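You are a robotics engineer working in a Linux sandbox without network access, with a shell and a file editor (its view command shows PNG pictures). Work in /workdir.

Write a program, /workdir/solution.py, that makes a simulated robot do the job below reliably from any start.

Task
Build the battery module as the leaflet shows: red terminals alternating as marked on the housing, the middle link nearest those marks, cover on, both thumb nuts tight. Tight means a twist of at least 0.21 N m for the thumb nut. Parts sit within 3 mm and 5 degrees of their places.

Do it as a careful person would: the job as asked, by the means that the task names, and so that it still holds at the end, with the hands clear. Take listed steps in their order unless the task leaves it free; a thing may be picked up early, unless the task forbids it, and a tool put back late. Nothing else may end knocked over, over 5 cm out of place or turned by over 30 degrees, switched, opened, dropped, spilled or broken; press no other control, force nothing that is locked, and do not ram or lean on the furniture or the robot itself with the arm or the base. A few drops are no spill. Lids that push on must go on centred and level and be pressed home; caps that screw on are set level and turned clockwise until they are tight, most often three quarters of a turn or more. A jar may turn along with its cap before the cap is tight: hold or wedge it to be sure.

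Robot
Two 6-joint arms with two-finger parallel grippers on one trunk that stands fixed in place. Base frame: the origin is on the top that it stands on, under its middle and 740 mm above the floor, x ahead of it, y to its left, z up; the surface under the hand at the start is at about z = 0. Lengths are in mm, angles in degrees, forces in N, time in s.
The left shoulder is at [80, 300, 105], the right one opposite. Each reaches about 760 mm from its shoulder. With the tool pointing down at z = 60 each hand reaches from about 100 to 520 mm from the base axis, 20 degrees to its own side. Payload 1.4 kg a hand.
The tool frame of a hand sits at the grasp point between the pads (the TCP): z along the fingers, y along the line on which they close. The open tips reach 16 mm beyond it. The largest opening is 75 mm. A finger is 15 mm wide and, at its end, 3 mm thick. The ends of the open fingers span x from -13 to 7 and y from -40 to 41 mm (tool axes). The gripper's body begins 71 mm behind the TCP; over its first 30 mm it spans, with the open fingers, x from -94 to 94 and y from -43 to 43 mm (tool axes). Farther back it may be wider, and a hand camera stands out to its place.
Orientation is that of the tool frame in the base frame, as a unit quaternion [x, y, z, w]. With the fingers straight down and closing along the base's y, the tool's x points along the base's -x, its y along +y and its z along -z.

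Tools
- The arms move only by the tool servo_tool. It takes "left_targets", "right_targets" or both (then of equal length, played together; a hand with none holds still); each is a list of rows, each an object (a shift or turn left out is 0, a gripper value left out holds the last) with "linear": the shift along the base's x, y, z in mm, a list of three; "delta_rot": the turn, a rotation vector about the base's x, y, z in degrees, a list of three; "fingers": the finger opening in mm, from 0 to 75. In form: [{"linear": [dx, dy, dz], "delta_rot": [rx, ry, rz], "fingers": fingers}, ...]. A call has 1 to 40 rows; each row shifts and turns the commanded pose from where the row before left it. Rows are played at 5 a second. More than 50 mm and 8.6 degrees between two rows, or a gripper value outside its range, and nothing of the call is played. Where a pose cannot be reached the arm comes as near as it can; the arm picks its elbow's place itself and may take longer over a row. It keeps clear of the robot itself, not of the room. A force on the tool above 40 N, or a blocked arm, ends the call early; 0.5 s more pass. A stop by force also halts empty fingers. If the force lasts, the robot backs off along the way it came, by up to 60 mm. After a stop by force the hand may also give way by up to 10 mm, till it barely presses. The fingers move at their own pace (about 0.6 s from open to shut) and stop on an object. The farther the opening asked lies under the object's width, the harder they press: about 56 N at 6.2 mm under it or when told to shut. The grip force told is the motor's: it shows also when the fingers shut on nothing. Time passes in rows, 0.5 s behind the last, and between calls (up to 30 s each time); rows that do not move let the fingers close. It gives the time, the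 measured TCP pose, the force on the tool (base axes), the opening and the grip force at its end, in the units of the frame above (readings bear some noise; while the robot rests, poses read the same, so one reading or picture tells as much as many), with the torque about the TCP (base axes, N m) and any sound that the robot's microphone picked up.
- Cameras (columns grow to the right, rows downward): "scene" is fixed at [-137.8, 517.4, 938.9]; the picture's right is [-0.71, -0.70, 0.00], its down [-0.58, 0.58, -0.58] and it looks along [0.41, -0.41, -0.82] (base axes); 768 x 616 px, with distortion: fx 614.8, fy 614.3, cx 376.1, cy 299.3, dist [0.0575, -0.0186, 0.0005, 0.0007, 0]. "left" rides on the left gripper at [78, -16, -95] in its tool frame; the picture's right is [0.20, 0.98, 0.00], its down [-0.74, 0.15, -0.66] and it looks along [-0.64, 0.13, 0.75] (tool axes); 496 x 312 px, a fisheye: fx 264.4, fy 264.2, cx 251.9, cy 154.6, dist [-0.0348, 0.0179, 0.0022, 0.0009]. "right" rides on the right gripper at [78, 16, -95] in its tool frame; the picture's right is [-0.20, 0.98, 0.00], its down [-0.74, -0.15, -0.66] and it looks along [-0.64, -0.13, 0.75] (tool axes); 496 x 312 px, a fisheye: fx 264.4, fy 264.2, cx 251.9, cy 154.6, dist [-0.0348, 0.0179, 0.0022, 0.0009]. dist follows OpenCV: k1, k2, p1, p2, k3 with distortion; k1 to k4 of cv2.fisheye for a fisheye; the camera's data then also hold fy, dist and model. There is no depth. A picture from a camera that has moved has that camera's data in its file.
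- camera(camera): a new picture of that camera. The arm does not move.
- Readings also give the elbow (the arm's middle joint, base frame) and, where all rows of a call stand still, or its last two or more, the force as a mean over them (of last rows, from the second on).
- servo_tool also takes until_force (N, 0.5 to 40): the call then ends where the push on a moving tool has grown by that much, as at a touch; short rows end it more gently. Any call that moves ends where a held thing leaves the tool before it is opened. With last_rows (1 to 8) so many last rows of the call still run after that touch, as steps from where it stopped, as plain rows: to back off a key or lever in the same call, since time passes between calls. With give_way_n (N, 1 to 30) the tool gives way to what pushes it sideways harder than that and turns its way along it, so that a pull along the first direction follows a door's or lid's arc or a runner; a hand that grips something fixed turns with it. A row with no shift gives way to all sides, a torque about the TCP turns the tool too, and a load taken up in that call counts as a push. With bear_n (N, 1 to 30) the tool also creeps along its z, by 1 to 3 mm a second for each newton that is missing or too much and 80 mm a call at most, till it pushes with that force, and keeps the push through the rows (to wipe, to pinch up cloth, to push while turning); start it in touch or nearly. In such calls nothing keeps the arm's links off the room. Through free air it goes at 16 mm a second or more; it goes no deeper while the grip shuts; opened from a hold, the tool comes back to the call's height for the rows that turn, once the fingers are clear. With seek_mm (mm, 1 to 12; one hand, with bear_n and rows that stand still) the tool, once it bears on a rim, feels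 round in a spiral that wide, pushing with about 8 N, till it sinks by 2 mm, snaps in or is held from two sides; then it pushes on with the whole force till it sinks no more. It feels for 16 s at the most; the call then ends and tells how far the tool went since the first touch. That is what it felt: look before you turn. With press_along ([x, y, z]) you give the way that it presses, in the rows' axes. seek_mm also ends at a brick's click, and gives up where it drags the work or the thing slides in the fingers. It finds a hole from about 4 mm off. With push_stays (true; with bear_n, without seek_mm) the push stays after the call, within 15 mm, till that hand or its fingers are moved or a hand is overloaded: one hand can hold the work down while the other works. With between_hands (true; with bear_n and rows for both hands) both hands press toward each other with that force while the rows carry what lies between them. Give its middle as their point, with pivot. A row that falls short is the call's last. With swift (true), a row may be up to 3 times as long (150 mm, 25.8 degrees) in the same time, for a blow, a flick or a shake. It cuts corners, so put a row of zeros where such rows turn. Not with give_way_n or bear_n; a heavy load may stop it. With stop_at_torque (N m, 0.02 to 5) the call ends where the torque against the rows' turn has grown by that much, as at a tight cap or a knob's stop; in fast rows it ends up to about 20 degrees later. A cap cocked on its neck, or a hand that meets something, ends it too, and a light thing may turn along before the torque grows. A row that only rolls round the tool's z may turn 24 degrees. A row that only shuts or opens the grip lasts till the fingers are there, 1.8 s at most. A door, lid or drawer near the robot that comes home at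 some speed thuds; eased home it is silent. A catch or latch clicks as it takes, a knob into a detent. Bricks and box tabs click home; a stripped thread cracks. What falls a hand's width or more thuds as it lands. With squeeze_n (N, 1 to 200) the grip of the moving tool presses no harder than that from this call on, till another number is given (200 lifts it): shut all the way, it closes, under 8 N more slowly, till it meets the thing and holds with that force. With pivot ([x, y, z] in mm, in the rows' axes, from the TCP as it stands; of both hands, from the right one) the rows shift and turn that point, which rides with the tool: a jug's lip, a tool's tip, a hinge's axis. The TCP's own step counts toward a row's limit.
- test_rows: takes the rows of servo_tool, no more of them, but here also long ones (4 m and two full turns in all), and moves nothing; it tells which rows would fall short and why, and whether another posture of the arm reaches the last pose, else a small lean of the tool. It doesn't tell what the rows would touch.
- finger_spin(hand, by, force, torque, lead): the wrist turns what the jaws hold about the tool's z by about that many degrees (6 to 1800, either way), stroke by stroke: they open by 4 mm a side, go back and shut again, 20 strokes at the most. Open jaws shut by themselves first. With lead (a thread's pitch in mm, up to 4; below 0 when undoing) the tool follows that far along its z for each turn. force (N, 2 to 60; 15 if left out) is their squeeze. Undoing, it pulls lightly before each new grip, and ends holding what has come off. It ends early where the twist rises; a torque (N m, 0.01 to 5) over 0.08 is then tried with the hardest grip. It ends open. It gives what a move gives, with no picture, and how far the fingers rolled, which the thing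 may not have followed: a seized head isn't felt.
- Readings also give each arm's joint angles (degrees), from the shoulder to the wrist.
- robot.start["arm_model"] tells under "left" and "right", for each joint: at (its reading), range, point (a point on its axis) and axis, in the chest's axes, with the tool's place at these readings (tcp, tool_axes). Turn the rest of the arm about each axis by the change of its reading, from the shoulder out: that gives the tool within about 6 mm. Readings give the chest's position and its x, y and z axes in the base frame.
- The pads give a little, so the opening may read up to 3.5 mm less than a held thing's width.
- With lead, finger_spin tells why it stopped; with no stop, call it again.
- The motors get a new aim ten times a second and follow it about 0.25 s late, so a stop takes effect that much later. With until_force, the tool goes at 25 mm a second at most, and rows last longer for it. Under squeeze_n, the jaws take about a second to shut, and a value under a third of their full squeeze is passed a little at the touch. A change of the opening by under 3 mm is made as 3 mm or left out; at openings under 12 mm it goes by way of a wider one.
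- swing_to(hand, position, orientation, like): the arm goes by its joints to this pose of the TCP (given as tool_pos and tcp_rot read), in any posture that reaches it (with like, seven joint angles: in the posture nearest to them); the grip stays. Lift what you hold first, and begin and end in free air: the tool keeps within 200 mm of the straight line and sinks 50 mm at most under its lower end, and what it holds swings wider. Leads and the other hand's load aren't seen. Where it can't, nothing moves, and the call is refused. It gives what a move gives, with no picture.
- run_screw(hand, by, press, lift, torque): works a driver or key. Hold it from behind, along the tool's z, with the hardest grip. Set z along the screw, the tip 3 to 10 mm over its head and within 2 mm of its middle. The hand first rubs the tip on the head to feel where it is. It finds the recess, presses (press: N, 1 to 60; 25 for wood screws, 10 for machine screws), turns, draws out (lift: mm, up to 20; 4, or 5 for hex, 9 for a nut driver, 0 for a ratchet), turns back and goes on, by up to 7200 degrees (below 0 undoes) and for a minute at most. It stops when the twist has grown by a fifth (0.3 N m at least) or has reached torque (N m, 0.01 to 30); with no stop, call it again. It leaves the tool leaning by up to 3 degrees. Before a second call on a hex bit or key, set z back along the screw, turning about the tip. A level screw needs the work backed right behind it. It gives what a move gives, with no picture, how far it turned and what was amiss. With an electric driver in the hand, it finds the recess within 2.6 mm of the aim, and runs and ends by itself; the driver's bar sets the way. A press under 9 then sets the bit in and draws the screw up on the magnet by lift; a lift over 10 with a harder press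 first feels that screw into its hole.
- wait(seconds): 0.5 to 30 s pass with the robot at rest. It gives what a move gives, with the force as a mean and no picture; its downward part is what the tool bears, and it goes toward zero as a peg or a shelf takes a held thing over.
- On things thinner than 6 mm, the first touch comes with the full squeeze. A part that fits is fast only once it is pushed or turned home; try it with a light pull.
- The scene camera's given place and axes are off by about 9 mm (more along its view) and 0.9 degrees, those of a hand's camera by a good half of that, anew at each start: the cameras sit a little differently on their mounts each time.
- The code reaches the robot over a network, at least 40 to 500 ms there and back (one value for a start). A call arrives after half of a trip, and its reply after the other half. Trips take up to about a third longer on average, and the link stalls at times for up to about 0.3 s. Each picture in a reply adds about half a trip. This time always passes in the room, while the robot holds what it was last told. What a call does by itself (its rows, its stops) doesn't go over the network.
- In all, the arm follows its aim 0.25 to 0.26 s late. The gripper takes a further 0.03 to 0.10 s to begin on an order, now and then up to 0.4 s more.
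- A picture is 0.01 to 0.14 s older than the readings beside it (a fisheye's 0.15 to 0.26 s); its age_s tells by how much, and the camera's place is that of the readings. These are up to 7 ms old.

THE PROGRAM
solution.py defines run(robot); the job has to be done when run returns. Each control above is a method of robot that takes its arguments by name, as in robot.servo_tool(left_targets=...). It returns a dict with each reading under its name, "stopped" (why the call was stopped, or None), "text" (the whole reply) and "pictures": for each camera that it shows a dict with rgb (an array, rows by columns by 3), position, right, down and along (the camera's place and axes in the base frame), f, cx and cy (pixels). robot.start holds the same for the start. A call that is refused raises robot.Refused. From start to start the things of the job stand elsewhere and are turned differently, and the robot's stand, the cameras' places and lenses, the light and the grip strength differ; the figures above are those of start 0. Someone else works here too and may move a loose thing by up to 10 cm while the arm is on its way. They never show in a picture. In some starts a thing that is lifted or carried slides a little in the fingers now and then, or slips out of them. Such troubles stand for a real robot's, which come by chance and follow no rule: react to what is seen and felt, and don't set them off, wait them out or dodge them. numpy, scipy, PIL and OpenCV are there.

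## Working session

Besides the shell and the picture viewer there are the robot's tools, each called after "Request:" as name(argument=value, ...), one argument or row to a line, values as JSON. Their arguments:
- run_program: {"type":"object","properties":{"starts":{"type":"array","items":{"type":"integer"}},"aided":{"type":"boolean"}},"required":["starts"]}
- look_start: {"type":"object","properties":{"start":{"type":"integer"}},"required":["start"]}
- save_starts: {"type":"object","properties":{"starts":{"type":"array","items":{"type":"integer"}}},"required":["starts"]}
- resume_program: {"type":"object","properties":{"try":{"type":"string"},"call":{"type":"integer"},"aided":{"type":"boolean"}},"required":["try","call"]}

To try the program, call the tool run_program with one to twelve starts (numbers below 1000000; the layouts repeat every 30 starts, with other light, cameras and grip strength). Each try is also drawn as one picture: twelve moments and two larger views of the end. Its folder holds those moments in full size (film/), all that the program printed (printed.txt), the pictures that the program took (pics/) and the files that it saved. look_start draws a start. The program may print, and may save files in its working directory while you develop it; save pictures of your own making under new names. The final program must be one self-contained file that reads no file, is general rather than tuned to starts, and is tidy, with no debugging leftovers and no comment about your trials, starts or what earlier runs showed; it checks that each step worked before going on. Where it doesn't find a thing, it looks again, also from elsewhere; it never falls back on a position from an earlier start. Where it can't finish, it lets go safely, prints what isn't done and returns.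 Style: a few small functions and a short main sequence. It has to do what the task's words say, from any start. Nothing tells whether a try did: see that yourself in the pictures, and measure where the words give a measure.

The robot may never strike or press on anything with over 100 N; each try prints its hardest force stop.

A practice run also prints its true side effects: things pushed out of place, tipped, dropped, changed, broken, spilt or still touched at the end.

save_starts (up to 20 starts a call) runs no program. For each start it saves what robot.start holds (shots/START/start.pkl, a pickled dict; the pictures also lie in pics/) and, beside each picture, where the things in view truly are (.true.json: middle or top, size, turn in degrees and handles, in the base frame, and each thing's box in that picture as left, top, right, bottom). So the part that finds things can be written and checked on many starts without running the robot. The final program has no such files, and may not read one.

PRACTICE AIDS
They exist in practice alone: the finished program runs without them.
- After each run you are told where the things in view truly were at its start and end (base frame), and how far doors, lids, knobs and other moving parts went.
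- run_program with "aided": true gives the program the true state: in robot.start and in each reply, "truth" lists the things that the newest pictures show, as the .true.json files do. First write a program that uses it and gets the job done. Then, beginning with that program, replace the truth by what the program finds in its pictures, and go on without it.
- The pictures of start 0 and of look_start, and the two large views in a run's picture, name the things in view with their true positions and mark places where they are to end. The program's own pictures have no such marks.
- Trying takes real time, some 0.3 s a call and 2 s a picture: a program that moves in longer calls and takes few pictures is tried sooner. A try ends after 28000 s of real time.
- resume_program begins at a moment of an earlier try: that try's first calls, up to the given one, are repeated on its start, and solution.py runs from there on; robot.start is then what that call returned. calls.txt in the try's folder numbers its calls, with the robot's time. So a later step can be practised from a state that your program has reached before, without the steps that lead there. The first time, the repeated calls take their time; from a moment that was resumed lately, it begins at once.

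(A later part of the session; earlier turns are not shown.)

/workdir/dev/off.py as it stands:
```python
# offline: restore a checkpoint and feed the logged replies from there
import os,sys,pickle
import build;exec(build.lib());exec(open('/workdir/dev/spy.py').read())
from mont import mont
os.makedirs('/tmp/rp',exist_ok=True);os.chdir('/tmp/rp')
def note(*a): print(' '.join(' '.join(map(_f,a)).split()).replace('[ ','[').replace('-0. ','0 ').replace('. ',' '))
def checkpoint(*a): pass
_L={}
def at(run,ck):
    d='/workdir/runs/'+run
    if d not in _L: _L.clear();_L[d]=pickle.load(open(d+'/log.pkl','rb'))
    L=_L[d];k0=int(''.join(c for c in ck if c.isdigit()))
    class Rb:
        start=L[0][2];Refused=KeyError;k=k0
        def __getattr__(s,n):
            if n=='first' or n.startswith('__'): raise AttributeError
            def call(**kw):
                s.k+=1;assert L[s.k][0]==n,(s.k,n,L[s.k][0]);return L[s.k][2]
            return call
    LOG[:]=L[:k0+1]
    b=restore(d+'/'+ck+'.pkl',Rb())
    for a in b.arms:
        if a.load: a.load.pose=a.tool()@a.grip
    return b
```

View /workdir/runs/046_start169/v168_mea.jpg

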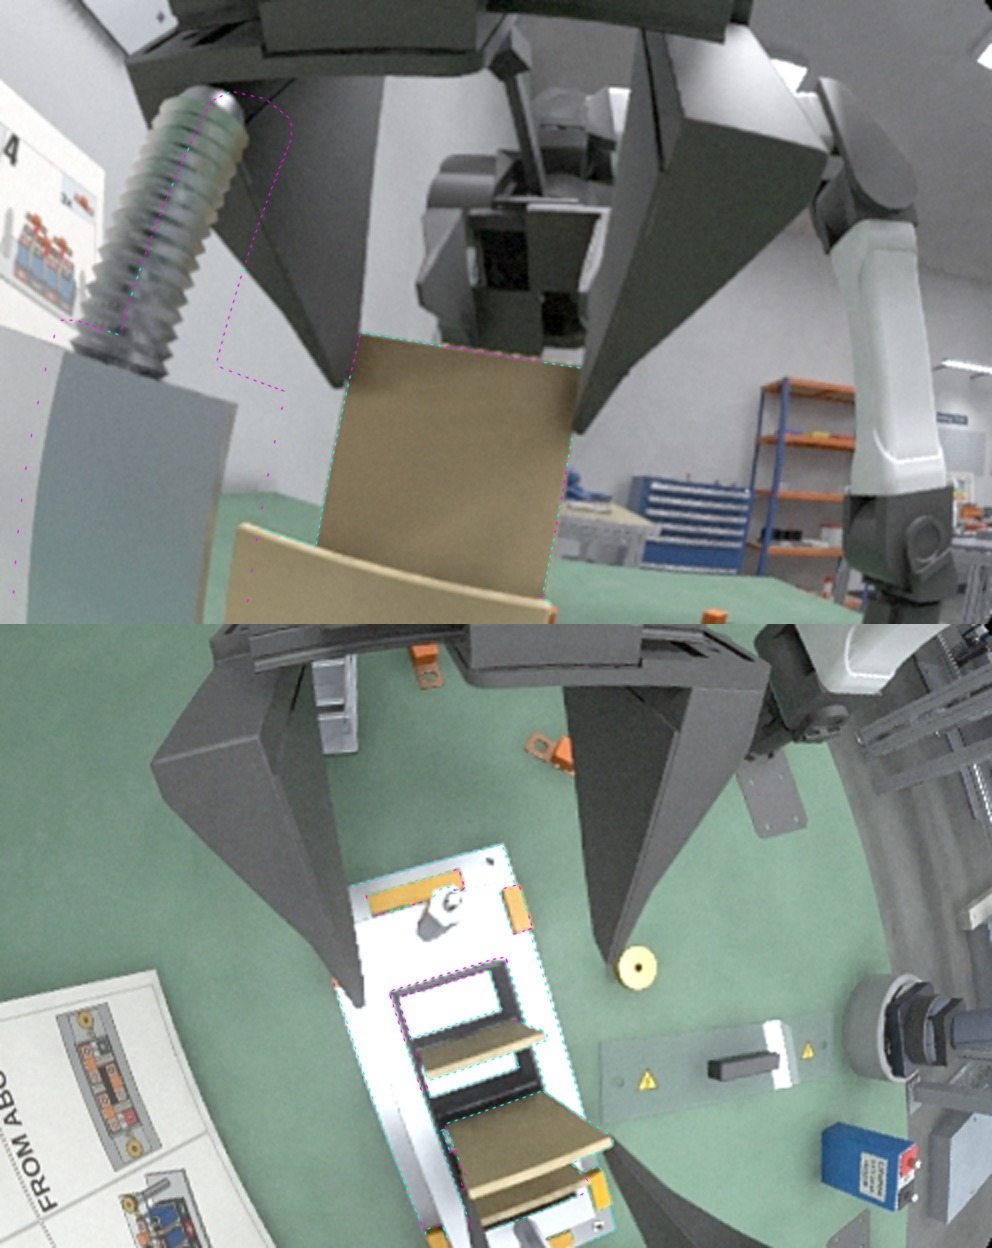

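```bash
cd /workdir/dev; wc -l ../src/*.py; cat build.py; cat x6.py; cat ../src/f_plan.py
```

```text
   88 ../src/a_frames.py
   76 ../src/b_shapes.py
  117 ../src/c_parts.py
  243 ../src/d_view.py
  220 ../src/e_arm.py
  348 ../src/f_plan.py
  160 ../src/g_find.py
  224 ../src/h_bench.py
  426 ../src/i_work.py
   16 ../src/j_main.py
 1918 total
import glob,sys,re
def lib(): return ''.join(open(f).read() for f in sorted(glob.glob('/workdir/src/*.py')))
def final(): return ''.join(l for l in lib().splitlines(True) if not re.match(r'\s+(note|show|checkpoint)\(',l))
if __name__=='__main__':
    s=final() if sys.argv[1:]==['final'] else lib()
    for f in sys.argv[1:]:
        if f!='final': s+='\n\n'+open(f).read()
    open('/workdir/solution.py','w').write(s)
# practice only: drops a separator on purpose
DROP_AT=2
_insert=insert;_n=[0]
def insert(bench,arm,hold,seat):
    part=arm.load;_n[0]+=1
    if part.kind=='separator' and _n[0]==DROP_AT+1:
        rng=np.random.default_rng(int(abs(arm.angles).sum()*1000));done=False
        for _ in range(4000):
            spot=shift(*(bench.housing.pose[:2,3]+rng.normal((-90,-60),(110,170))))@turn(2,rng.uniform(0,360))
            if gap(carry(spot,[(0,0,3),(30,0,3),(0,0,40)]),bench.besides(part)+[a.body()[0] for a in bench.arms],90).min()<55 or spot[0,3]<110: continue
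            goal=shift(z=55)@spot@turn(1,12)@inv(arm.grip)
            if slack(arm.solve(goal))>5 and clearance(arm,arm.solve(goal)[None],bench.besides(part),60,part)[0][0]>6:
                with contextlib.suppress(Trouble):
                    park(bench,arm.other);approach(bench,arm,goal);done=True;break
        if not done: print('no spot');return _insert(bench,arm,hold,seat)
        arm.load=None;arm.set_fingers(60);arm.load=part;part.pose=arm.tool()@arm.grip
        raise Trouble('dropped for practice')
    _insert(bench,arm,hold,seat)
    if _n[0]>DROP_AT+1 and part.seat is not None and STOP: 
        checkpoint(bench);raise KeyboardInterrupt
STOP=1
_run=run
def run(robot):
    try: _run(Spy(robot))
    except KeyboardInterrupt: print('stopped for practice')
    finally:
        save();print('real',time.time()-T0)
# ---------------------------------------------------------------- planning

RANDOM = np.random.default_rng(0)
PINCH = shift(-3, 0, 7)
# Height of the pinch, headings, width, opening for the approach, and how far over its seat it is let go.
GRASPS = {
    'separator': [(72, (90, 270), 4, 24, 0)],
    'cell': [(89, (90, 270), 26, 48, 17), (89, (90, 270), 26, 48, 0), (85, (0, 180), 56, 75, 0)],
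    'link': [(14, (0, 180), 17, 36, 0), (15, (90, 270), 17, 36, 0)],
    'cover': [(19, (0, 180), 12, 40, 0), (19, (90, 270), 60, 75, 0)],
    'nut': [(15, range(0, 360, 15), 27.5, 50, 0)]}
# For a fallen part: height of the pinch, headings and width.
FALLEN_GRASPS = {'cell': [(66, (0, 180), 56), (66, (90, 270), 26)], 'link': [(1, (90, 270), 56)],
                 'nut': [(10.5, range(0, 360, 15), 27.5)], 'separator': [(87, (0, 180), 55)]}
# The axis and angle by which a fallen part is turned in one move, and the height at which it is then let go.
TIPPING = {'cell': (0, 90, 0), 'link': (0, 62, 9), 'nut': (1, 72, 3)}
# The turn after which a part looks the same.
PERIOD = {'separator': 180, 'cell': 360, 'link': 180, 'cover': 180, 'nut': 15}
# The heights over its seat at which a part is lined up, and those below which it surely or likely has entered.
STAGES = {'separator': [47], 'cell': [106, 47], 'link': [18], 'cover': [24], 'nut': [19]}
ENTERED = {'separator': (32, 36), 'cell': (32, 36), 'link': (5, 7), 'cover': (9, 13.5), 'nut': (9.3, 9.3)}
SPARE = 8
# A nut's turn per stroke, its pitch, and the torque in N m that it is given.
STROKE, THREAD, TIGHT = 100, 1, .4
# Scores are negative; a move that scores less than FAIR is better made by way of a spot on the bench.
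FAIR = -14
Hold = namedtuple('Hold', 'key pose width opening drop back skew lean cost')
Move = namedtuple('Move', 'score arm part take leave goal')


def gap(points, things, far=40):
    """The distance from each point to the nearest of the things, less their margins, up to far."""
    gaps, columns = np.full(len(points), float(far)), np.ascontiguousarray(points.T)
    low, high = columns.min(1), columns.max(1)
    for thing in things:
        model, reach = thing.model, far + thing.margin
        axes, middle = thing.pose[:3, :3], carry(thing.pose, model.middle)[0]
        if norm(middle - middle.clip(low, high)) < model.radius + reach:
            local = axes.T @ (columns - middle[:, None])
            near = np.flatnonzero((abs(local) < (model.high - model.middle + reach)[:, None]).all(0))
            if len(near):
                gaps[near] = np.minimum(gaps[near], model.distance(local.T[near] + model.middle) - thing.margin)
    return gaps


def own_room(pieces, things=()):
    """For each posture: the room between an arm's hand, with its load, and its base, its upper arm or the things."""
    points = np.concatenate([carry(pose, model.skin[::2]) for model, pose in pieces[5:]], 1)
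    gaps = [model.distance(carry(inv(pose), points).reshape(-1, 3)) for model, pose in pieces[:2]]
    return np.min([*gaps, gap(points.reshape(-1, 3), things)], axis=0).reshape(len(points), -1).min(1)


def leeway(arm, path, opening):
    """For each posture: how far the raw commands, shake included, are from where the robot halts a hand."""
    body = (FOOT, arm.base), (FOOT, arm.other.base), (LINKS[0], arm.other.base), (MODELS['mast'], shift())
    commands = np.vstack([path + arm.bias + sign * tremor(path[-1]) for sign in BOTH])
    rooms = own_room(arm.pieces(commands, opening, np.zeros(18)),
                     [Thing('body', arm.drift @ pose, model) for model, pose in body])
    return rooms.reshape(2, -1).min(0) - 6


def clearance(arm, path, things, opening, load=None):
    """For each posture: the room left round the arm and its load, and the hand's height over the bench."""
    pieces = arm.pieces(path, opening) + ([(load.model, arm.tool(path) @ arm.grip)] if load else [])
    skins = [carry(pose, model.skin) for model, pose in pieces[1:]]
    points, hand = np.concatenate(skins, 1), np.concatenate(skins[4:], 1)
    margins = np.concatenate([np.full(len(model.skin), model.margin) for model, _ in pieces[1:]])
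    # Near its own shoulder the arm's place is well known.
    margins = margins * np.clip(norm(points - arm.base[:3, 3], axis=2) / 150 - .2, 0, 1)
    gaps = np.minimum(gap(points.reshape(-1, 3), things).reshape(len(path), -1), points[..., 2] + 2)
    # The wrist must not pass over the shoulder, where the arm would have to flip.
    room = np.minimum((gaps - margins).min(1), (inv(pieces[0][1]) @ pieces[4][1])[:, 0, 3] - 40)
    raw = leeway(arm, path, opening) - 7
    room = np.min([room, own_room(pieces) - 4, np.maximum(raw, raw / 10)], axis=0)
    return room, hand[..., 2].min(1)


def route(arm, goal, things):
    """A path to these joint angles that stays high and clear of the things."""
    def judge(vias):
        path = arm.sweep(*vias, goal)
        fine = np.vstack([path, (path[1:] + path[:-1]) / 2])
        room, height = clearance(arm, fine, things, arm.opening, arm.load)
        ways = np.minimum(*(abs(fine - end).max(1) for end in (arm.angles, goal)))
        least = min(room[0], room[len(path) - 1])
        shortfall = np.maximum(np.minimum(least + 1.5 * ways, 22) - room, 0)
        low = np.maximum(np.minimum(height[[0, len(path) - 1]].min() + 5 * ways, 130) - height, 0)
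        safe = room.min() > min(least - .5 - abs(least) / 4, 8)
        return len(path) + (shortfall ** 2).sum() / 10 + low.sum() / 30, safe, path

    ends, middles = np.array([arm.angles, goal]), np.linspace(arm.angles, goal, 5)[[1, 3]]
    raised = [arm.solve(step) for step in (shift(z=80) @ arm.tool(ends), arm.tool(ends) @ shift(z=-70))]
    raised = [np.clip(np.where(np.isnan(each), middles, each), *ROOMY) for each in raised]
    folded = ends * (1, 0, 0, 0, 0, 1) + (0, -30, 112, 82, 0, 0)
    pairs = itertools.product([middles, folded, *raised], repeat=2)
    guesses = [np.array([first[0], second[1]]) for first, second in pairs]
    (cost, safe, path), vias = min(((judge(vias), vias) for vias in guesses), key=lambda pair: pair[0][0])
    for count in range(200):
        if safe and (cost < len(path) + 2 or count > 24):
            return path
        change = RANDOM.normal((0, -.5, -.3, 0, 0, 0), 1, (2, 6)) * (8, 12, 12, 8, 6, 10) * RANDOM.uniform(.3, 1.5)
        changed = np.clip(vias + change[RANDOM.integers(2, size=2)], *ROOMY)
        result = judge(changed)
        if result[0] < cost:
            vias, (cost, safe, path) = changed, result
    raise Barred(f'the {arm.side} arm finds no free way')


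@functools.cache
def holds(kind, cramped):
    """All ways to pinch a part. Holds with the same key differ only by the part's symmetry.

    Cramped holds are begun from closer by and less open, or askew or leaning, so that the closing
    fingers turn the part.
    """
    slants = [(skew, 0) for skew in range(-36, 37, 12)] + [(0, -12), (0, 12)]
    return [Hold((height, heading % PERIOD[kind], tilt), shift(z=height) @ aim(heading, tilt) @ inv(PINCH), width,
                 min(opening + abs(skew) * width / 32 + abs(lean) / 3, 75), drop, back, skew, lean,
                 ((tilt - 15) / 18) ** 2 + drop / 14 + (60 - back) / 20 + abs(skew) / 6 + abs(lean) / 4)
            for height, headings, width, wide, drop in GRASPS[kind] if not (cramped and drop)
            for back, opening in [(60, wide)] + cramped * [(30, width + 11)]
            for skew, lean in (slants if cramped and 10 < width < 27 else [(0, 0)])
            for heading in headings for tilt in range(-38, 80, 4)]


def fallen_holds(part):
    """The ways to pinch a fallen part from above, with the fingertips just over the bench.

    Metal glares when it is seen from straight above, so holds with that view cost more.
    """
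    tips = [(x, 0, FINGER_CUTS[0][0]) for x in FINGER_CUTS[0][1:3]]
    above = .2 if part.kind == 'separator' else 2.5
    for height, headings, width in FALLEN_GRASPS[part.kind]:
        for heading, tilt in itertools.product(headings, range(-180, 180, 3)):
            tool = part.pose @ shift(z=height) @ aim(heading, tilt) @ inv(PINCH)
            if tool[2, 2] < -.65 and abs(tool[2, 1]) < .1:
                pose = inv(part.pose) @ shift(z=max(above - carry(tool, tips)[:, 2].min(), 0)) @ tool
                key, glare = (height, heading % PERIOD[part.kind], tilt), tool[2, :3] @ (-.45, 0, .89) < -.96
                yield Hold(key, pose, width, min(width + 22, 75), 0, 60, 0, 0, 1.5 * glare)


def grasp(hold, pose):
    """The tool's pose for a hold on a part at this pose."""
    pinch = pose @ hold.pose @ PINCH @ turn(0, hold.lean)
    return frame(pinch[:3, 3] + (0, 0, hold.drop), (turn(2, hold.skew) @ pinch)[:3, :3]) @ inv(PINCH)


def stops(kind, hold, pose, seated=False):
    """The tool poses for taking or leaving a part: drawn back, nearly there, there, lifted and turned."""
    tool, rise = grasp(hold, pose), STAGES[kind][0] + SPARE if seated else lift(kind, hold)
    turns = (-STROKE / 2, -STROKE) if seated and kind == 'nut' else ()
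    turned = [shift(z=above) @ pose @ turn(2, angle) @ hold.pose for angle in turns for above in (0, rise)]
    return np.array([tool @ shift(z=-hold.back), tool @ shift(z=-20), tool, shift(z=rise) @ tool, *turned])


def lift(kind, hold):
    """How far a part is lifted before it is carried off."""
    return 40 if kind == 'separator' else min(STAGES[kind][0], hold.back / 2)


def options(arms, kind, pose, things, seated=False, ways=None, keys=None):
    """For each arm and key, the best hold on a part at this pose, with its score."""
    found, usable = {}, [hold for hold in ways or holds(kind, False) if seated or not hold.drop]
    poses = np.array([stops(kind, hold, pose, seated) for hold in usable])
    for arm in arms:
        for hold, path in zip(usable, arm.solve(poses)):
            free, best = slack(path).min(), found.get((arm, hold.key), (-np.inf,))[0]
            if free > 1.5 and -hold.cost - 12 / free > best and (keys is None or (arm, hold.key) in keys):
                opening = hold.width + 6 if seated else hold.opening
                room = clearance(arm, path, things + arm.other.body()[:1], opening)[0].min()
                score = -hold.cost - 12 / free - 8 / (max(room, -1) + 1.5)
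                if room > -1 and score > best:
                    found[arm, hold.key] = score, hold
    return found


def in_module(pose):
    return pose[2, 3] > FLOOR - 1 and upright(pose)


def top_score(found):
    return max((score for score, _ in found.values()), default=FAIR)


def ways_to_take(arms, part, things):
    others = [thing for thing in things if thing is not part]
    found = options(arms, part.kind, part.pose, others)
    return found if top_score(found) > -4 else options(arms, part.kind, part.pose, others, ways=holds(part.kind, True))


def best_move(part, takes, goal, leaves):
    """The best move of the part to the goal, given the options at both ends; its score tells if there is none.

    Holds like those that have gone wrong with this part score less.
    """
    moves = [Move(-np.inf, None, part, None, None, goal)]
    for arm, key in takes.keys() & leaves.keys():
        (first, take), (second, leave) = takes[arm, key], leaves[arm, key]
        first -= sum(blame * np.exp(-((key[2] - old[2]) / 12) ** 2)
                     for each, old, blame in part.mishaps if (each, old[:2]) == (arm, key[:2]))
        if abs(take.skew) < 20 or not in_module(goal):
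            turned = goal @ leave.pose @ inv(take.pose)
            moves.append(Move(first + second, arm, part, take, leave._replace(pose=take.pose), turned))
    return max(moves, key=score_of)


def score_of(move):
    return move.score


def free_spots(bench, kind, things, rest=np.eye(4)):
    """Random poses on the bench, well away from everything, where a part can be set down."""
    bases = [arm.body()[0] for arm in bench.arms]
    for _ in range(1500):
        pose = shift(*RANDOM.uniform((120, -520), (460, 520))) @ turn(2, RANDOM.uniform(0, 360)) @ rest
        points = carry(pose, MODELS[kind].skin)
        x, y, _ = carry(inv(bench.housing.pose), points).T
        on_bench = abs(x).max() < 550 and y.min() > -340
        if on_bench and gap(points, things, 60).min() > 45 and gap(points, bases, 120).min() > 110:
            yield pose


def open_seats(bench, kind):
    seats = [bench.housing.pose @ seat for seat in SEATS[kind]]
    return [seat for seat in seats if all(apart(seat, thing.seat)[0] > 1 for thing in bench.module())]


def future(bench, kind):
    """The things as they will be once all parts of this kind are in the module."""
    kinds = list(SEATS)[:list(SEATS).index(kind) + 1]
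    return ([thing for thing in bench.things if thing.kind not in kinds]
            + [Thing(each, bench.housing.pose @ seat) for each in kinds for seat in SEATS[each]])


def relay(bench, part, takes, seats):
    """A move of the part to a spot on the bench, if possible to one from which it can get to one of the seats."""
    things, best = future(bench, part.kind), best_move(part, {}, None, {})
    leaves = [options(bench.arms, part.kind, seat, [each for each in things if apart(each.pose, seat)[0] > 1],
                      seated=True) for seat in seats]
    things = list({*things, *bench.things} - {part})
    for count, spot in enumerate(free_spots(bench, part.kind, things) if takes and part.kind != 'separator' else ()):
        there = options(bench.arms, part.kind, spot, things, keys=set(takes).union(*leaves))
        first = best_move(part, takes, spot, there)
        onward = max(best_move(part, there, seat, leave).score for seat, leave in zip(seats, leaves))
        best = max(best, first._replace(score=min(first.score, max(onward, FAIR - 4)) - 4), key=score_of)
        if best.score > FAIR + 3 - count / 10:
            break
    return best


def turn_over(bench, part):
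    """A move that brings a fallen part nearer to upright or, failing that, to another spot."""
    def move_to(goal, cost=0):
        move = best_move(part, takes, goal, options(bench.arms, kind, goal, things, ways=ways, keys=takes))
        return move._replace(score=move.score - cost)

    kind, things, ways = part.kind, bench.besides(part), list(fallen_holds(part))
    takes, best = options(bench.arms, kind, part.pose, things, ways=ways), best_move(part, {}, None, {})
    axis, angle, height = TIPPING[kind]
    tipped = shift(z=height) @ lying(kind, turn(axis, 90 - 90 * round(part.pose[2, 2]) - angle))
    for count, spot in enumerate(free_spots(bench, kind, things + future(bench, kind)) if takes else ()):
        best = max(best, move_to(spot @ tipped), move_to(spot @ lying(kind, part.pose), 14), key=score_of)
        if best.score > FAIR + 8 - count / 10:
            break
    return best


def raise_up(bench, part, seats):
    """A move that takes a lying separator by its edges into a seat, or to a spot from which that can be done.

    Either of its ends may be the top. It is let go high in its slot, to keep the leaning hand off the posts.
    """
    def takes(pose):
        return options(bench.arms, part.kind, pose, things, ways=ways)

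    def to_seat(found):
        return max((best_move(part, found, goal, leave) for goal, leave in leaves), key=score_of)

    things, ways = bench.besides(part), list(fallen_holds(part))
    high = [hold._replace(drop=27, back=30) for hold in ways]
    leaves = [(goal, options(bench.arms, part.kind, goal, things, True, high))
              for seat in seats for goal in seat @ turn(2, (0, 180))]
    ends = [(pose, takes(pose)) for pose in (part.pose, part.pose @ shift(z=part.model.high[2]) @ turn(0, 180))]
    moves = [(to_seat(found), pose) for pose, found in ends]
    for count, spot in enumerate(free_spots(bench, part.kind, things, RESTS[part.kind][1])):
        if max(move.score for move, _ in moves) > FAIR + 2 - count / 5:
            break
        there = takes(spot)
        for pose, found in ends:
            move = best_move(part, found, spot, there)
            moves.append((move._replace(score=min(move.score, to_seat(there).score) - 5), pose))
    move, part.pose = max(moves, key=lambda each: each[0].score)
    return move


def put_aside(bench, move):
    """A move that stands the part, held as in this move, on a free spot of the bench."""
    part, key, moves = move.part, (move.arm, move.take.key), []
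    for spot in free_spots(bench, part.kind, future(bench, part.kind) + bench.besides(part)):
        there = options(bench.arms, part.kind, spot, bench.besides(part), keys={key})
        moves += [best_move(part, {key: (0, move.take)}, spot, there)] if there else []
        if len(moves) == 12:
            break
    if not moves:
        raise Trouble(f'there is no room to put the {part.kind} down')
    return max(moves, key=score_of)


def rescue(bench, part):
    """A move for a part that the growing module would cut off, or None."""
    then = top_score(ways_to_take(bench.arms, part, future(bench, part.kind)))
    takes = ways_to_take(bench.arms, part, bench.things) if then < -5 else {}
    if top_score(takes) > then + 2:
        move = relay(bench, part, takes, open_seats(bench, part.kind))
        return move if move.arm else None
    return None


def next_move(bench, kind, seats):
    """The next move of a loose part toward a seat. Parts that will get harder to take go first, fallen ones last.

    The middle seat is the one that a fallen separator can best be brought to, so it is filled last.
    """
    parts, things = [part for part in bench.loose(kind) if upright(part.pose)], future(bench, kind)
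    for arm in bench.arms:
        arm.anchor()
    for part in bench.loose('separator'):
        if not upright(part.pose) and (move := raise_up(bench, part, seats)).arm:
            return move
    takes = {part: ways_to_take(bench.arms, part, bench.things) for part in parts}
    leaves = [options(bench.arms, kind, seat, bench.besides(*parts), seated=True) for seat in seats]
    table = [[best_move(part, takes[part], seat, leave) for seat, leave in zip(seats, leaves)] for part in parts]
    plans = [[row[k] for row, k in zip(table, order)] for order in itertools.permutations(range(len(seats)))]
    plan = max(plans, key=lambda moves: sum(max(move.score, FAIR - 8) for move in moves))
    urgency = {part: top_score(takes[part]) - top_score(ways_to_take(bench.arms, part, things)) for part in parts}
    plan.sort(key=lambda move: -urgency[move.part] - max(move.score, FAIR - 8) / 4)
    plan.sort(key=lambda move: kind == 'separator' and norm((move.goal - bench.housing.pose)[:2, 3]) < 5)
    for move in plan:
        if move.score < FAIR:
            move = max(move, relay(bench, move.part, takes[move.part], [move.goal]), key=score_of)
        if move.arm:
            return move
    for part in bench.loose(kind):
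        if part not in parts and kind in TIPPING and (move := turn_over(bench, part)).arm:
            return move
    raise Trouble(f'no {kind} can be brought to its place')
```

```bash
cd /workdir/dev; cat t84.py; cat ed.py; ls /workdir | tail -30; ls /workdir/tries | tail -30; for d in /workdir/tries/046* /workdir/tries/045*; do echo $d; grep -i -E "move|trouble|tilt|again" $d/printed.txt | head -20; done
```

```text
import off,numpy as np,glob,re,sys,pickle,time
from off import *
R=np.random.default_rng(1)
for d in sorted(sum((glob.glob('/workdir/runs/%s'%p) for p in sys.argv[1:]),[])):
    run=d.split('/')[-1];ck=min(glob.glob(d+'/ck*.pkl'),key=lambda s:int(re.search(r'ck(\d+)',s)[1])).split('/')[-1][:-4]
    b=at(run,ck);out=[]
    seats=[b.housing.pose@s for s in SEATS['separator']]
    seps=b.loose('separator')
    for t,s in zip(seps,(seats[0],seats[2])): t.pose=t.seat=s
    part=seps[2]
    for k in range(4):
        while 1:
            part.pose=shift(*(b.housing.pose[:2,3]+R.normal((-60,-80),(110,150))))@turn(2,R.uniform(0,360))@RESTS['separator'][1]
            if gap(carry(part.pose,part.model.skin),b.besides(part)+[a.body()[0] for a in b.arms]).min()>1: break
        t0=time.time();m=next_move(b,'separator',seats[1:2])if 0 else raise_up(b,part,seats[1:2])
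        out.append('%s %s %s %.0f (%.0fs)'%(np.round(part.pose[:2,3]).astype(int),m.arm and m.arm.side[0]+str(m.take.key[2]),m.arm and ('seat' if in_module(m.goal) else 'spot'),m.score,time.time()-t0))
    print(run[-3:],' | '.join(out),flush=True)
def sub(f,a,b,n=1):
    f='/workdir/src/'+f.removesuffix('.py')+'.py';s=open(f).read(); assert a in s,(f,a); open(f,'w').write(s.replace(a,b) if n==0 else s.replace(a,b,n))
def between(f,a,b,new):
    f='/workdir/src/'+f.removesuffix('.py')+'.py';s=open(f).read();i=s.index(a);j=s.index(b,i+1) if b else len(s);open(f,'w').write(s[:i]+new+s[j:])
dev
pics
runs
shots
solution.py
src
start0
/workdir/tries/046*
/workdir/tries/045*ls: cannot access '/workdir/tries': No such file or directory
grep: /workdir/tries/046*/printed.txt: No such file or directory
grep: /workdir/tries/045*/printed.txt: No such file or directory
```

```bash
cd /workdir/src; cat i_work.py j_main.py
```

```text
# ---------------------------------------------------------------- handling parts

# How freely each part sits in the module, and in the holder.
PLAY = {'housing': (0, 0, 0, 0, 0, 0), 'separator': (.5, 1, 0, .7, 1.5, .7), 'cell': (.7, .9, 0, .3, .3, 1),
        'link': (1, 1, 0, 0, 0, 2), 'cover': (1.2, 1.2, 0, 0, 0, .6), 'nut': (.3, .3, 1, 0, 0, 0)}


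def park(bench, arm):
    """Takes a hand away from the module."""
    with contextlib.suppress(Trouble):
        bench.travel(arm, arm.solve(shift(*arm.base[:2, 3]) @ turn(2, 25 * arm.sign) @ shift(215, 0, 220) @ aim(0, 25)))


def approach(bench, arm, tool):
    """Takes the working hand to this pose; if its way is barred, the other arm first goes aside."""
    arm.anchor()
    try:
        bench.travel(arm, arm.solve(tool))
    except Barred:
        park(bench, arm.other)
        bench.travel(arm, arm.solve(tool))


def locate(bench, arm, part, reach, enough, afresh=False):
    """Looks at a loose part from close by and anchors the hand to it.

    If a fresh look agrees poorly, the part may have any turn; after a mishap it may also lie in any way.
    """
    checkpoint(bench, 'loc')
    first, group = bench.look(arm), bench.group(part)
    others, view, body = bench.besides(*group), copy.copy(first), next(bodies(group))
    found = [(pinpoint([view], body, others, reach, 1.2, afresh), view, body)]
    for count, body in enumerate(bodies(group, part.mishaps) if afresh else ()):
        if count or found[0][0] < .55:
            view = copy.copy(first)
            found.append((match([view], body, others, 18 if count else 32) - .05, view, body))
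    quality, view, body = max(found, key=lambda each: each[0])
    note('locate', part.kind, quality, inv(group[0].pose) @ body.pose @ body.rest, inv(arm.tool() @ arm.mount) @ view.pose, *(q for q, _, _ in found))
    show('loc', [view], [body], others + [body])
    if quality < enough:
        bench.lose(part)
        raise Trouble(f'the {part.kind} is no longer where it was')
    change = apart(group[0].pose, body.pose @ body.rest)
    move_together(group, body.pose @ body.rest)
    if (change > (20, 7)).any():
        raise Moved(f'the {part.kind} stands otherwise than it seemed')
    arm.anchor(view)


def pick(bench, arm, part, hold):
    """Takes a loose part and lifts it clear."""
    if clearance(arm, arm.angles[None], bench.things, hold.opening)[0][0] > 5:
        arm.set_fingers(hold.opening)
    approach(bench, arm, grasp(hold, part.pose) @ shift(z=-hold.back))
    if abs(arm.opening - hold.opening) > 2:
        arm.set_fingers(hold.opening)
    # Seen edge on, a separator hardly shows how far away it is, so its known place counts for more.
    locate(bench, arm, part, 4 if hold.width < 5 else 16, .33, afresh=True)
    arm.settle(grasp(hold, part.pose) @ shift(z=-24), 3)
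    locate(bench, arm, part, 8, .16)
    arm.settle(grasp(hold, part.pose) @ shift(z=-7), 1.5)
    if part.kind == 'separator' and not upright(part.pose):
        # It lies so flat that the fingertips have to touch the bench.
        arm.follow(arm.line(shift(z=-3) @ grasp(hold, part.pose), 3), shake=8, touching=True)
    else:
        arm.settle(grasp(hold, part.pose), 1.6)
    arm.set_fingers(0)
    note('gripped', arm.opening, arm.squeeze, inv(grasp(hold, part.pose)) @ arm.tool())
    if not max(hold.width - 3.8, 1.5) < arm.opening < hold.width + (.8 if hold.width > 50 else 3):
        bench.lose(part)
        raise Trouble(f'the {part.kind} is not square between the fingers')
    arm.load, arm.hold, arm.grip = part, hold, inv(hold.pose)
    arm.follow(arm.line(shift(z=lift(part.kind, hold)) @ arm.tool(), 8))
    arm.anchor()


def measure(bench, arm, part, doubt, plane, reaches):
    """Fits the module and then a part to the views from both hands; returns the part's agreement.

    The part is sought in a plane through the tool or the seat, first close by and then more widely.
    """
    def guess(reach):
        scan(views, part, others, reach, [0], 25, plane)
        results = fit(views, module + [part], others + [part], doubts, (6, 4, 3, 2, 2))
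        note('measure', part.kind, agreement(results, part), [tuple(np.round(results[v, t]).astype(int).tolist()) for v in views for t in (part, module[0])])
        return agreement(results, part) - np.max(reach) / 600

    checkpoint(bench, 'mea')
    views, others = [bench.look(arm), bench.look(arm.other)], bench.besides(part)
    module = [thing for thing in bench.module() if thing is not part]
    for thing in module:
        thing.pose = thing.seat
    doubts = {part: doubt, **{thing: PLAY[thing.kind] for thing in module}, **dict.fromkeys(views, CAMERA_DOUBT)}
    before = views[0].pose
    fit(views, module, others + [part], doubts, (10, 8, 5, 3))
    if arm.load:
        part.pose = views[0].pose @ inv(before) @ part.pose
    worth = best_guess(views + module + [part], guess, reaches)
    show('mea', views, module + [part], others + [part])
    for view in views:
        view.arm.anchor(view)
    return worth


def line_up(bench, arm, goal):
    """Brings the held part near the goal and corrects till the cameras show it there; False if they miss it.

    Between the flat fingers a part may slide, but it can only turn about the line on which they close.
    """
    part, pinched = arm.load, inv(arm.hold.pose)
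    closing = abs(arm.hold.pose[:3, 1])
    for attempt in range(4):
        arm.settle(goal @ inv(arm.grip), 1 if attempt else 2.5)
        slide = (arm.grip @ arm.hold.pose @ PINCH - PINCH)[:3, 3] * (1, 0, 1)
        part.pose = arm.tool() @ shift(*slide) @ pinched
        if measure(bench, arm, part, np.r_[3 - 2.2 * closing, .15 + closing], arm.tool() @ turn(0, 90), (4, 24)) < .27:
            return False
        arm.grip = inv(arm.tool()) @ part.pose
        miss = to_step(inv(goal) @ part.pose)
        note('miss', miss, arm.grip @ arm.hold.pose)
        if norm(miss[:2]) < 3 and norm(miss[3:]) < 2:
            break
    return True


def hover(bench, arm, goal):
    if not line_up(bench, arm, goal):
        raise Trouble(f'the {arm.load.kind} does not show in the hand')


def lower(arm, place, height):
    """Takes the held part toward that height over a place; returns the height at which it stays."""
    arm.follow(arm.line(shift(z=height) @ place @ inv(arm.grip), 4), shake=8, touching=True)
    note('lowered', height, inv(place) @ arm.load.pose, arm.force)
    return arm.load.pose[2, 3] - place[2, 3]


def over_terminals(bench, seat):
    """A link's seat, moved to where the cells under it were last seen within their pockets."""
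    cells, ends = [thing for thing in bench.module() if thing.kind == 'cell'], []
    for end in carry(seat, [(-PITCH / 2, 0, 0), (PITCH / 2, 0, 0)]):
        cell = min(cells, key=lambda each: norm(each.seat[:3, 3] - end))
        ends.append(carry(cell.pose @ inv(cell.seat), end)[0])
    x, y, _ = ends[1] - ends[0]
    return shift(*np.mean(ends, axis=0)) @ turn(2, np.degrees(np.arctan2(y, x)))


def rub(arm, place, height, radii):
    """Like lower, but slides the part twice round the place, in a spiral from one radius to another."""
    circling = turn(2, np.arange(0, 721, 45))[:, :2, 0] * np.linspace(*radii, 17)[:, None]
    arm.follow(arm.solve(np.array([shift(x, y, height) @ place @ inv(arm.grip) for x, y in circling])), touching=True)
    note('rubbed', height, inv(place) @ arm.load.pose, arm.force)
    return arm.load.pose[2, 3] - place[2, 3]


def feel(bench, arm, seat):
    """Taps the held part down at spots round its seat and rubs it about; yields the spots at which it enters.

    The spots spread along the line of sight, where the part's place is least sure.
    """
    def beneath():
        return shift(*(part.pose - spot)[:2, 3]) @ spot

    part = arm.load
    height, (surely, likely) = STAGES[part.kind][-1], ENTERED[part.kind]
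    for tap in range(8):
        if tap % 2 == 0:
            hover(bench, arm, shift(z=height) @ seat)
            middle = over_terminals(bench, seat) if part.kind == 'link' else seat
        x, y, _ = carry(turn(2, 137.5 * tap), (np.sqrt(tap), 0, 0))[0]
        spot = shift(*carry(turn(2, yaw(arm.tool() @ turn(2, 90)) + 90), (1.5 * x, .7 * y, 0))[0]) @ middle
        arm.settle(shift(z=height - 3) @ spot @ inv(arm.grip), 1 if tap else .7)
        note('tap', tap, inv(seat) @ arm.load.pose, inv(seat) @ middle)
        reached = lower(arm, spot, height - 20)
        for radii in itertools.pairwise((1.5, 2.5, 3.5, 4.5, 5.5)):
            if reached > surely:
                reached = rub(arm, spot, height - 15, radii)
            if surely < reached < likely:
                reached = lower(arm, beneath(), height - 20)
        if reached <= surely and apart(spot, beneath())[0] < 5.5:
            yield beneath()
    raise Trouble(f'the {part.kind} does not go into its place')


def stroke(arm, place, first, last, touching=True, **options):
    """Turns the hand from one clockwise angle to another about the axis of a nut at this place."""
    angles = np.linspace(first, last, int(abs(last - first) / 7.2) + 2)
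    arm.follow(arm.solve(place @ turn(2, -angles) @ inv(arm.grip)), touching=touching, **options)


def start_thread(bench, arm, seat):
    """Sets the held nut on its stud and turns it till it resists a light pull; returns its place."""
    for spot in feel(bench, arm, seat):
        height = arm.load.pose[2, 3] - spot[2, 3]
        with contextlib.suppress(Trouble):
            stroke(arm, shift(z=height - 3) @ spot, 0, STROKE)
        turned, free = spot @ turn(2, yaw(inv(spot) @ arm.load.pose)), False
        with contextlib.suppress(Trouble):
            free = lower(arm, turned, height + 11) > height + 5
            lower(arm, turned, height + 11 * free)
        if not free:
            return shift(z=height) @ spot


def run_down(arm, place, drag, wary):
    """One stroke with a light grip; returns the twist that it took, or None if the nut resists."""
    arm.set_fingers(0, 20)
    for first, last in itertools.pairwise(np.linspace(0, STROKE, 4 if wary else 2)):
        try:
            stroke(arm, place, first, last, stop_at_torque=.13 if wary else .4)
        except Trouble:
            return None
        note('part', inv(place) @ arm.load.pose, arm.twist, arm.opening)
        if arm.twist > drag + .14 or apart(place, arm.load.pose)[0] > 7:
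            return None
    return arm.twist


def turn_home(arm, place, drag):
    """One stroke with a hard grip, in small steps; returns the torque if the nut has become tight."""
    arm.set_fingers(0)
    torques = [0]
    for angle in range(0, STROKE - 2, 3):
        stroke(arm, place, angle, angle + 3)
        torques.append(arm.twist - drag)
        note('step', angle, inv(place) @ arm.load.pose, arm.twist, arm.opening)
        if torques[-1] > TIGHT and sum(torques[-2:]) > 1.5 * TIGHT:
            return torques[-1]
    return None


def tighten(arm, hold, start):
    """Runs the nut down, stroke by stroke, and turns it tight; returns whether it got tight."""
    twists = [.1]
    for count in range(1, 45):
        place = shift(z=-min(count * STROKE / 360 * THREAD, 6)) @ start
        with contextlib.suppress(Trouble):
            arm.set_fingers(hold.width + 14)
            stroke(arm, place, -yaw(inv(place) @ arm.load.pose), 0, shake=6, touching=False)
            if apart(place, arm.load.pose)[0] > 3:
                arm.settle(place @ inv(arm.grip), 2)
            note('back', inv(place) @ arm.load.pose)
            if twists[-1] is not None:
                twists.append(run_down(arm, place, np.median(twists), wary=count > 14))
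                note('stroke', count, inv(place) @ arm.load.pose, arm.twist, arm.opening)
            else:
                twists.pop()
                if torque := turn_home(arm, place, np.median(twists)):
                    print(f'Nut tightened with {torque:.2f} N m')
                    return True
        if arm.opening < 5:
            break
    return False


def ease_off(arm, hold):
    """Barely opens the hand and raises it over the terminals, between which its fingers would wedge."""
    arm.load = None
    arm.set_fingers(hold.width + 4.5)
    with contextlib.suppress(Trouble):
        arm.follow(arm.line(shift(z=7) @ arm.tool(), 3), touching=True)


def let_go(arm, hold):
    """Opens the hand a little and draws it back along its fingers or, failing that, upward."""
    arm.load = None
    arm.set_fingers(hold.width + 10)
    for goal in arm.tool() @ shift(z=-hold.back), shift(z=hold.back) @ arm.tool():
        with contextlib.suppress(Trouble):
            return arm.follow(arm.line(goal, 8))


def check_seat(bench, arm, part, seat):
    """Looks whether a part that has left the hand sits in its seat; returns whether it is seen there at all."""
    for watcher in None, arm.other, arm:
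        if watcher:
            with contextlib.suppress(Trouble):
                bench.face(watcher, carry(seat, part.model.skin), 130 + part.model.radius)
        part.pose = seat
        seen = measure(bench, arm, part, np.array([2, 2, 3, 2, 2, 2]), seat @ turn(0, 90), [(0, 4), (0, 40)]) > .3
        note('placed', seen, inv(seat) @ part.pose)
        if seen and (apart(seat, part.pose) < (3, 4)).all():
            part.seat = seat
            break
    return seen


def insert(bench, arm, hold, seat):
    """Puts the held part into its seat in the module."""
    part = arm.load
    approach(bench, arm, shift(z=STAGES[part.kind][0] + SPARE) @ seat @ inv(arm.grip))
    watch(bench, arm, part, hold, seat)
    for above in STAGES[part.kind][:-1]:
        hover(bench, arm, shift(z=above) @ seat)
    if part.kind == 'nut':
        tight = tighten(arm, hold, start_thread(bench, arm, seat))
    else:
        tight = False
        lower(arm, next(feel(bench, arm, seat)), hold.drop or -3)
    if part.kind == 'link':
        ease_off(arm, hold)
    let_go(arm, hold)
    if not check_seat(bench, arm, part, seat) and not tight:
        bench.lose(part)
        raise Trouble(f'the {part.kind} does not show in its place')
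    if part.kind == 'nut' and (part.seat is None or not tight):
        part.seat = seat
        bench.faults.append('a nut is not tight on the cover')


def set_down(bench, arm, hold, spot):
    """Puts the held part on the bench; after a mishap it has to be looked for there."""
    part = arm.load
    approach(bench, arm, shift(z=35) @ spot @ inv(arm.grip))
    watch(bench, arm, part, hold, spot)
    line_up(bench, arm, shift(z=22) @ spot)
    lower(arm, spot, -3)
    let_go(arm, hold)
    part.pose = spot
    if part.mishaps:
        bench.lose(part)


def watch(bench, arm, part, hold, goal, take=None):
    """Sends the other arm to where it sees the part arrive at the goal and is out of the way.

    With the hold to take it, the part is still to be fetched.
    """
    lined_up = shift(z=STAGES[part.kind][-1]) @ goal
    plan = [*arm.solve(stops(part.kind, hold, goal, in_module(goal))), arm.solve(lined_up @ hold.pose)]
    if take:
        first = arm.solve(stops(part.kind, take, part.pose))
        plan = [first[2], *np.linspace(first[0], plan[0], 6)[:-1], *plan]
    own = carry(lined_up, part.model.skin)
    around = np.vstack([carry(thing.pose, thing.model.skin) for thing in bench.module()])
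    around = around[np.argsort(norm(around - own.mean(0), axis=1))[:len(around) // 2]] if in_module(goal) else own
    points = np.vstack([each[RANDOM.choice(len(each), 80)] for each in (own, around)])
    bench.face(arm.other, points, 130 + part.model.radius, plan)


def withdraw(bench, arm):
    """Takes the hand out of a tight place, a load upward and empty fingers backward; False if it sticks."""
    for _ in range(6):
        if clearance(arm, arm.angles[None], bench.besides(arm.load), arm.opening, arm.load)[0][0] > 12:
            break
        start = arm.tool()
        for goal in [shift(z=20) @ start, start @ shift(z=-20)][::1 if arm.load else -1]:
            with contextlib.suppress(Trouble):
                arm.follow(arm.line(goal, 8), touching=True)
                if apart(start, arm.tool())[0] < 6:
                    return False
                break
    return True


def back_off(bench, arm, hold):
    """Frees a hand after a step that went wrong: it lifts what it still holds, or opens and draws back."""
    park(bench, arm.other)
    with contextlib.suppress(Trouble):
        arm.send([{}])
    if not (arm.load and max(hold.width - 6, 1.5) < arm.opening < hold.width + 5 and withdraw(bench, arm)):
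        arm.load = None
        if arm.squeeze > 3:
            arm.set_fingers(min(arm.opening + 12, 75))
        withdraw(bench, arm)
    with contextlib.suppress(Trouble):
        arm.follow([arm.angles] * 2, shake=8)


def account_for(bench, move):
    """Settles what has become of a part that left the hand too soon: it is at its seat, or it is lost."""
    near = in_module(move.goal) and norm((move.part.pose - move.goal)[:2, 3]) < 20 and move.part.kind != 'nut'
    if not (near and check_seat(bench, move.arm, move.part, move.goal)):
        bench.lose(move.part)


def carry_out(bench, move):
    """Makes a move.

    A part that is still in the hand after a mishap is offered again, then put aside, at last lowered where it is.
    """
    arm, part = move.arm, move.part
    note('MOVE', move.part.kind, move.arm.side, move.take.key, move.take.back, move.take.skew, move.take.lean, move.leave.drop, move.score, move.part.pose, move.goal)
    for attempt in range(6):
        try:
            if attempt == 0:
                watch(bench, arm, part, move.leave, move.goal, move.take)
                pick(bench, arm, part, move.take)
            if attempt > (3 if part.kind == 'separator' else 1):
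                move = put_aside(bench, move)
            return (insert if in_module(move.goal) else set_down)(bench, arm, move.leave, move.goal)
        except Trouble as trouble:
            print(f'Mishap: {trouble}')
            note('MISHAP', trouble)
            part.mishaps.append((arm, move.take.key, 1 if isinstance(trouble, Moved) else 4))
            checkpoint(bench, 'mis')
            carried = arm.load
            back_off(bench, arm, move.take)
            if not arm.load:
                return account_for(bench, move) if carried else None
    with contextlib.suppress(Trouble):
        arm.follow(arm.line(shift(z=-part.pose[2, 3]) @ arm.tool(), 4), touching=True, until_force=10)
    let_go(arm, move.take)
    bench.lose(part)


def make_way(bench, kind):
    """Shifts parts of later steps that would be hard to take once the parts of this kind are in."""
    for later in list(SEATS)[list(SEATS).index(kind) + 1:]:
        for part in bench.loose(later):
            if move := rescue(bench, part):
                carry_out(bench, move)
                search(bench)


def assemble(bench, kind):
    """Brings all parts of a kind into their seats."""
    for _ in range(3 * len(SEATS[kind]) + 18):
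        carry_out(bench, next_move(bench, kind, open_seats(bench, kind)))
        search(bench)
        checkpoint(bench)
        if not open_seats(bench, kind):
            return
    raise Trouble(f'not every {kind} gets into its place')


def run(robot):
    bench = Bench(robot)
    try:
        search(bench, survey(bench))
        checkpoint(bench)
        for kind in SEATS:
            make_way(bench, kind)
            assemble(bench, kind)
    except (Trouble, robot.Refused) as trouble:
        bench.faults.append(str(trouble))
    for arm in bench.arms:
        park(bench, arm)
    seated = [thing.kind for thing in bench.module()]
    missing = [f'{len(seats) - seated.count(kind)} x {kind} not fitted' for kind, seats in SEATS.items()
               if seated.count(kind) < len(seats)]
    print('Not done: ' + '; '.join(bench.faults + missing) if bench.faults or missing else 'The module is built.')
```

```bash
cd /workdir/runs; for d in 045* 046*; do echo == $d; grep -E "^ *[0-9.]* *(MOVE|tap|lowered|rubbed|MISHAP|placed)|Mishap|MOVE|force" $d/printed.txt | cut -c1-170 | tail -14; done
```

```text
== 045_start169
Mishap: dropped for practice
== 045_start182
Mishap: dropped for practice
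== 046_start169
Mishap: dropped for practice
== 046_start170
Mishap: dropped for practice
Mishap: the separator is no longer where it was
== 046_start186
Mishap: dropped for practice
== 046_start189
Mishap: dropped for practice
```

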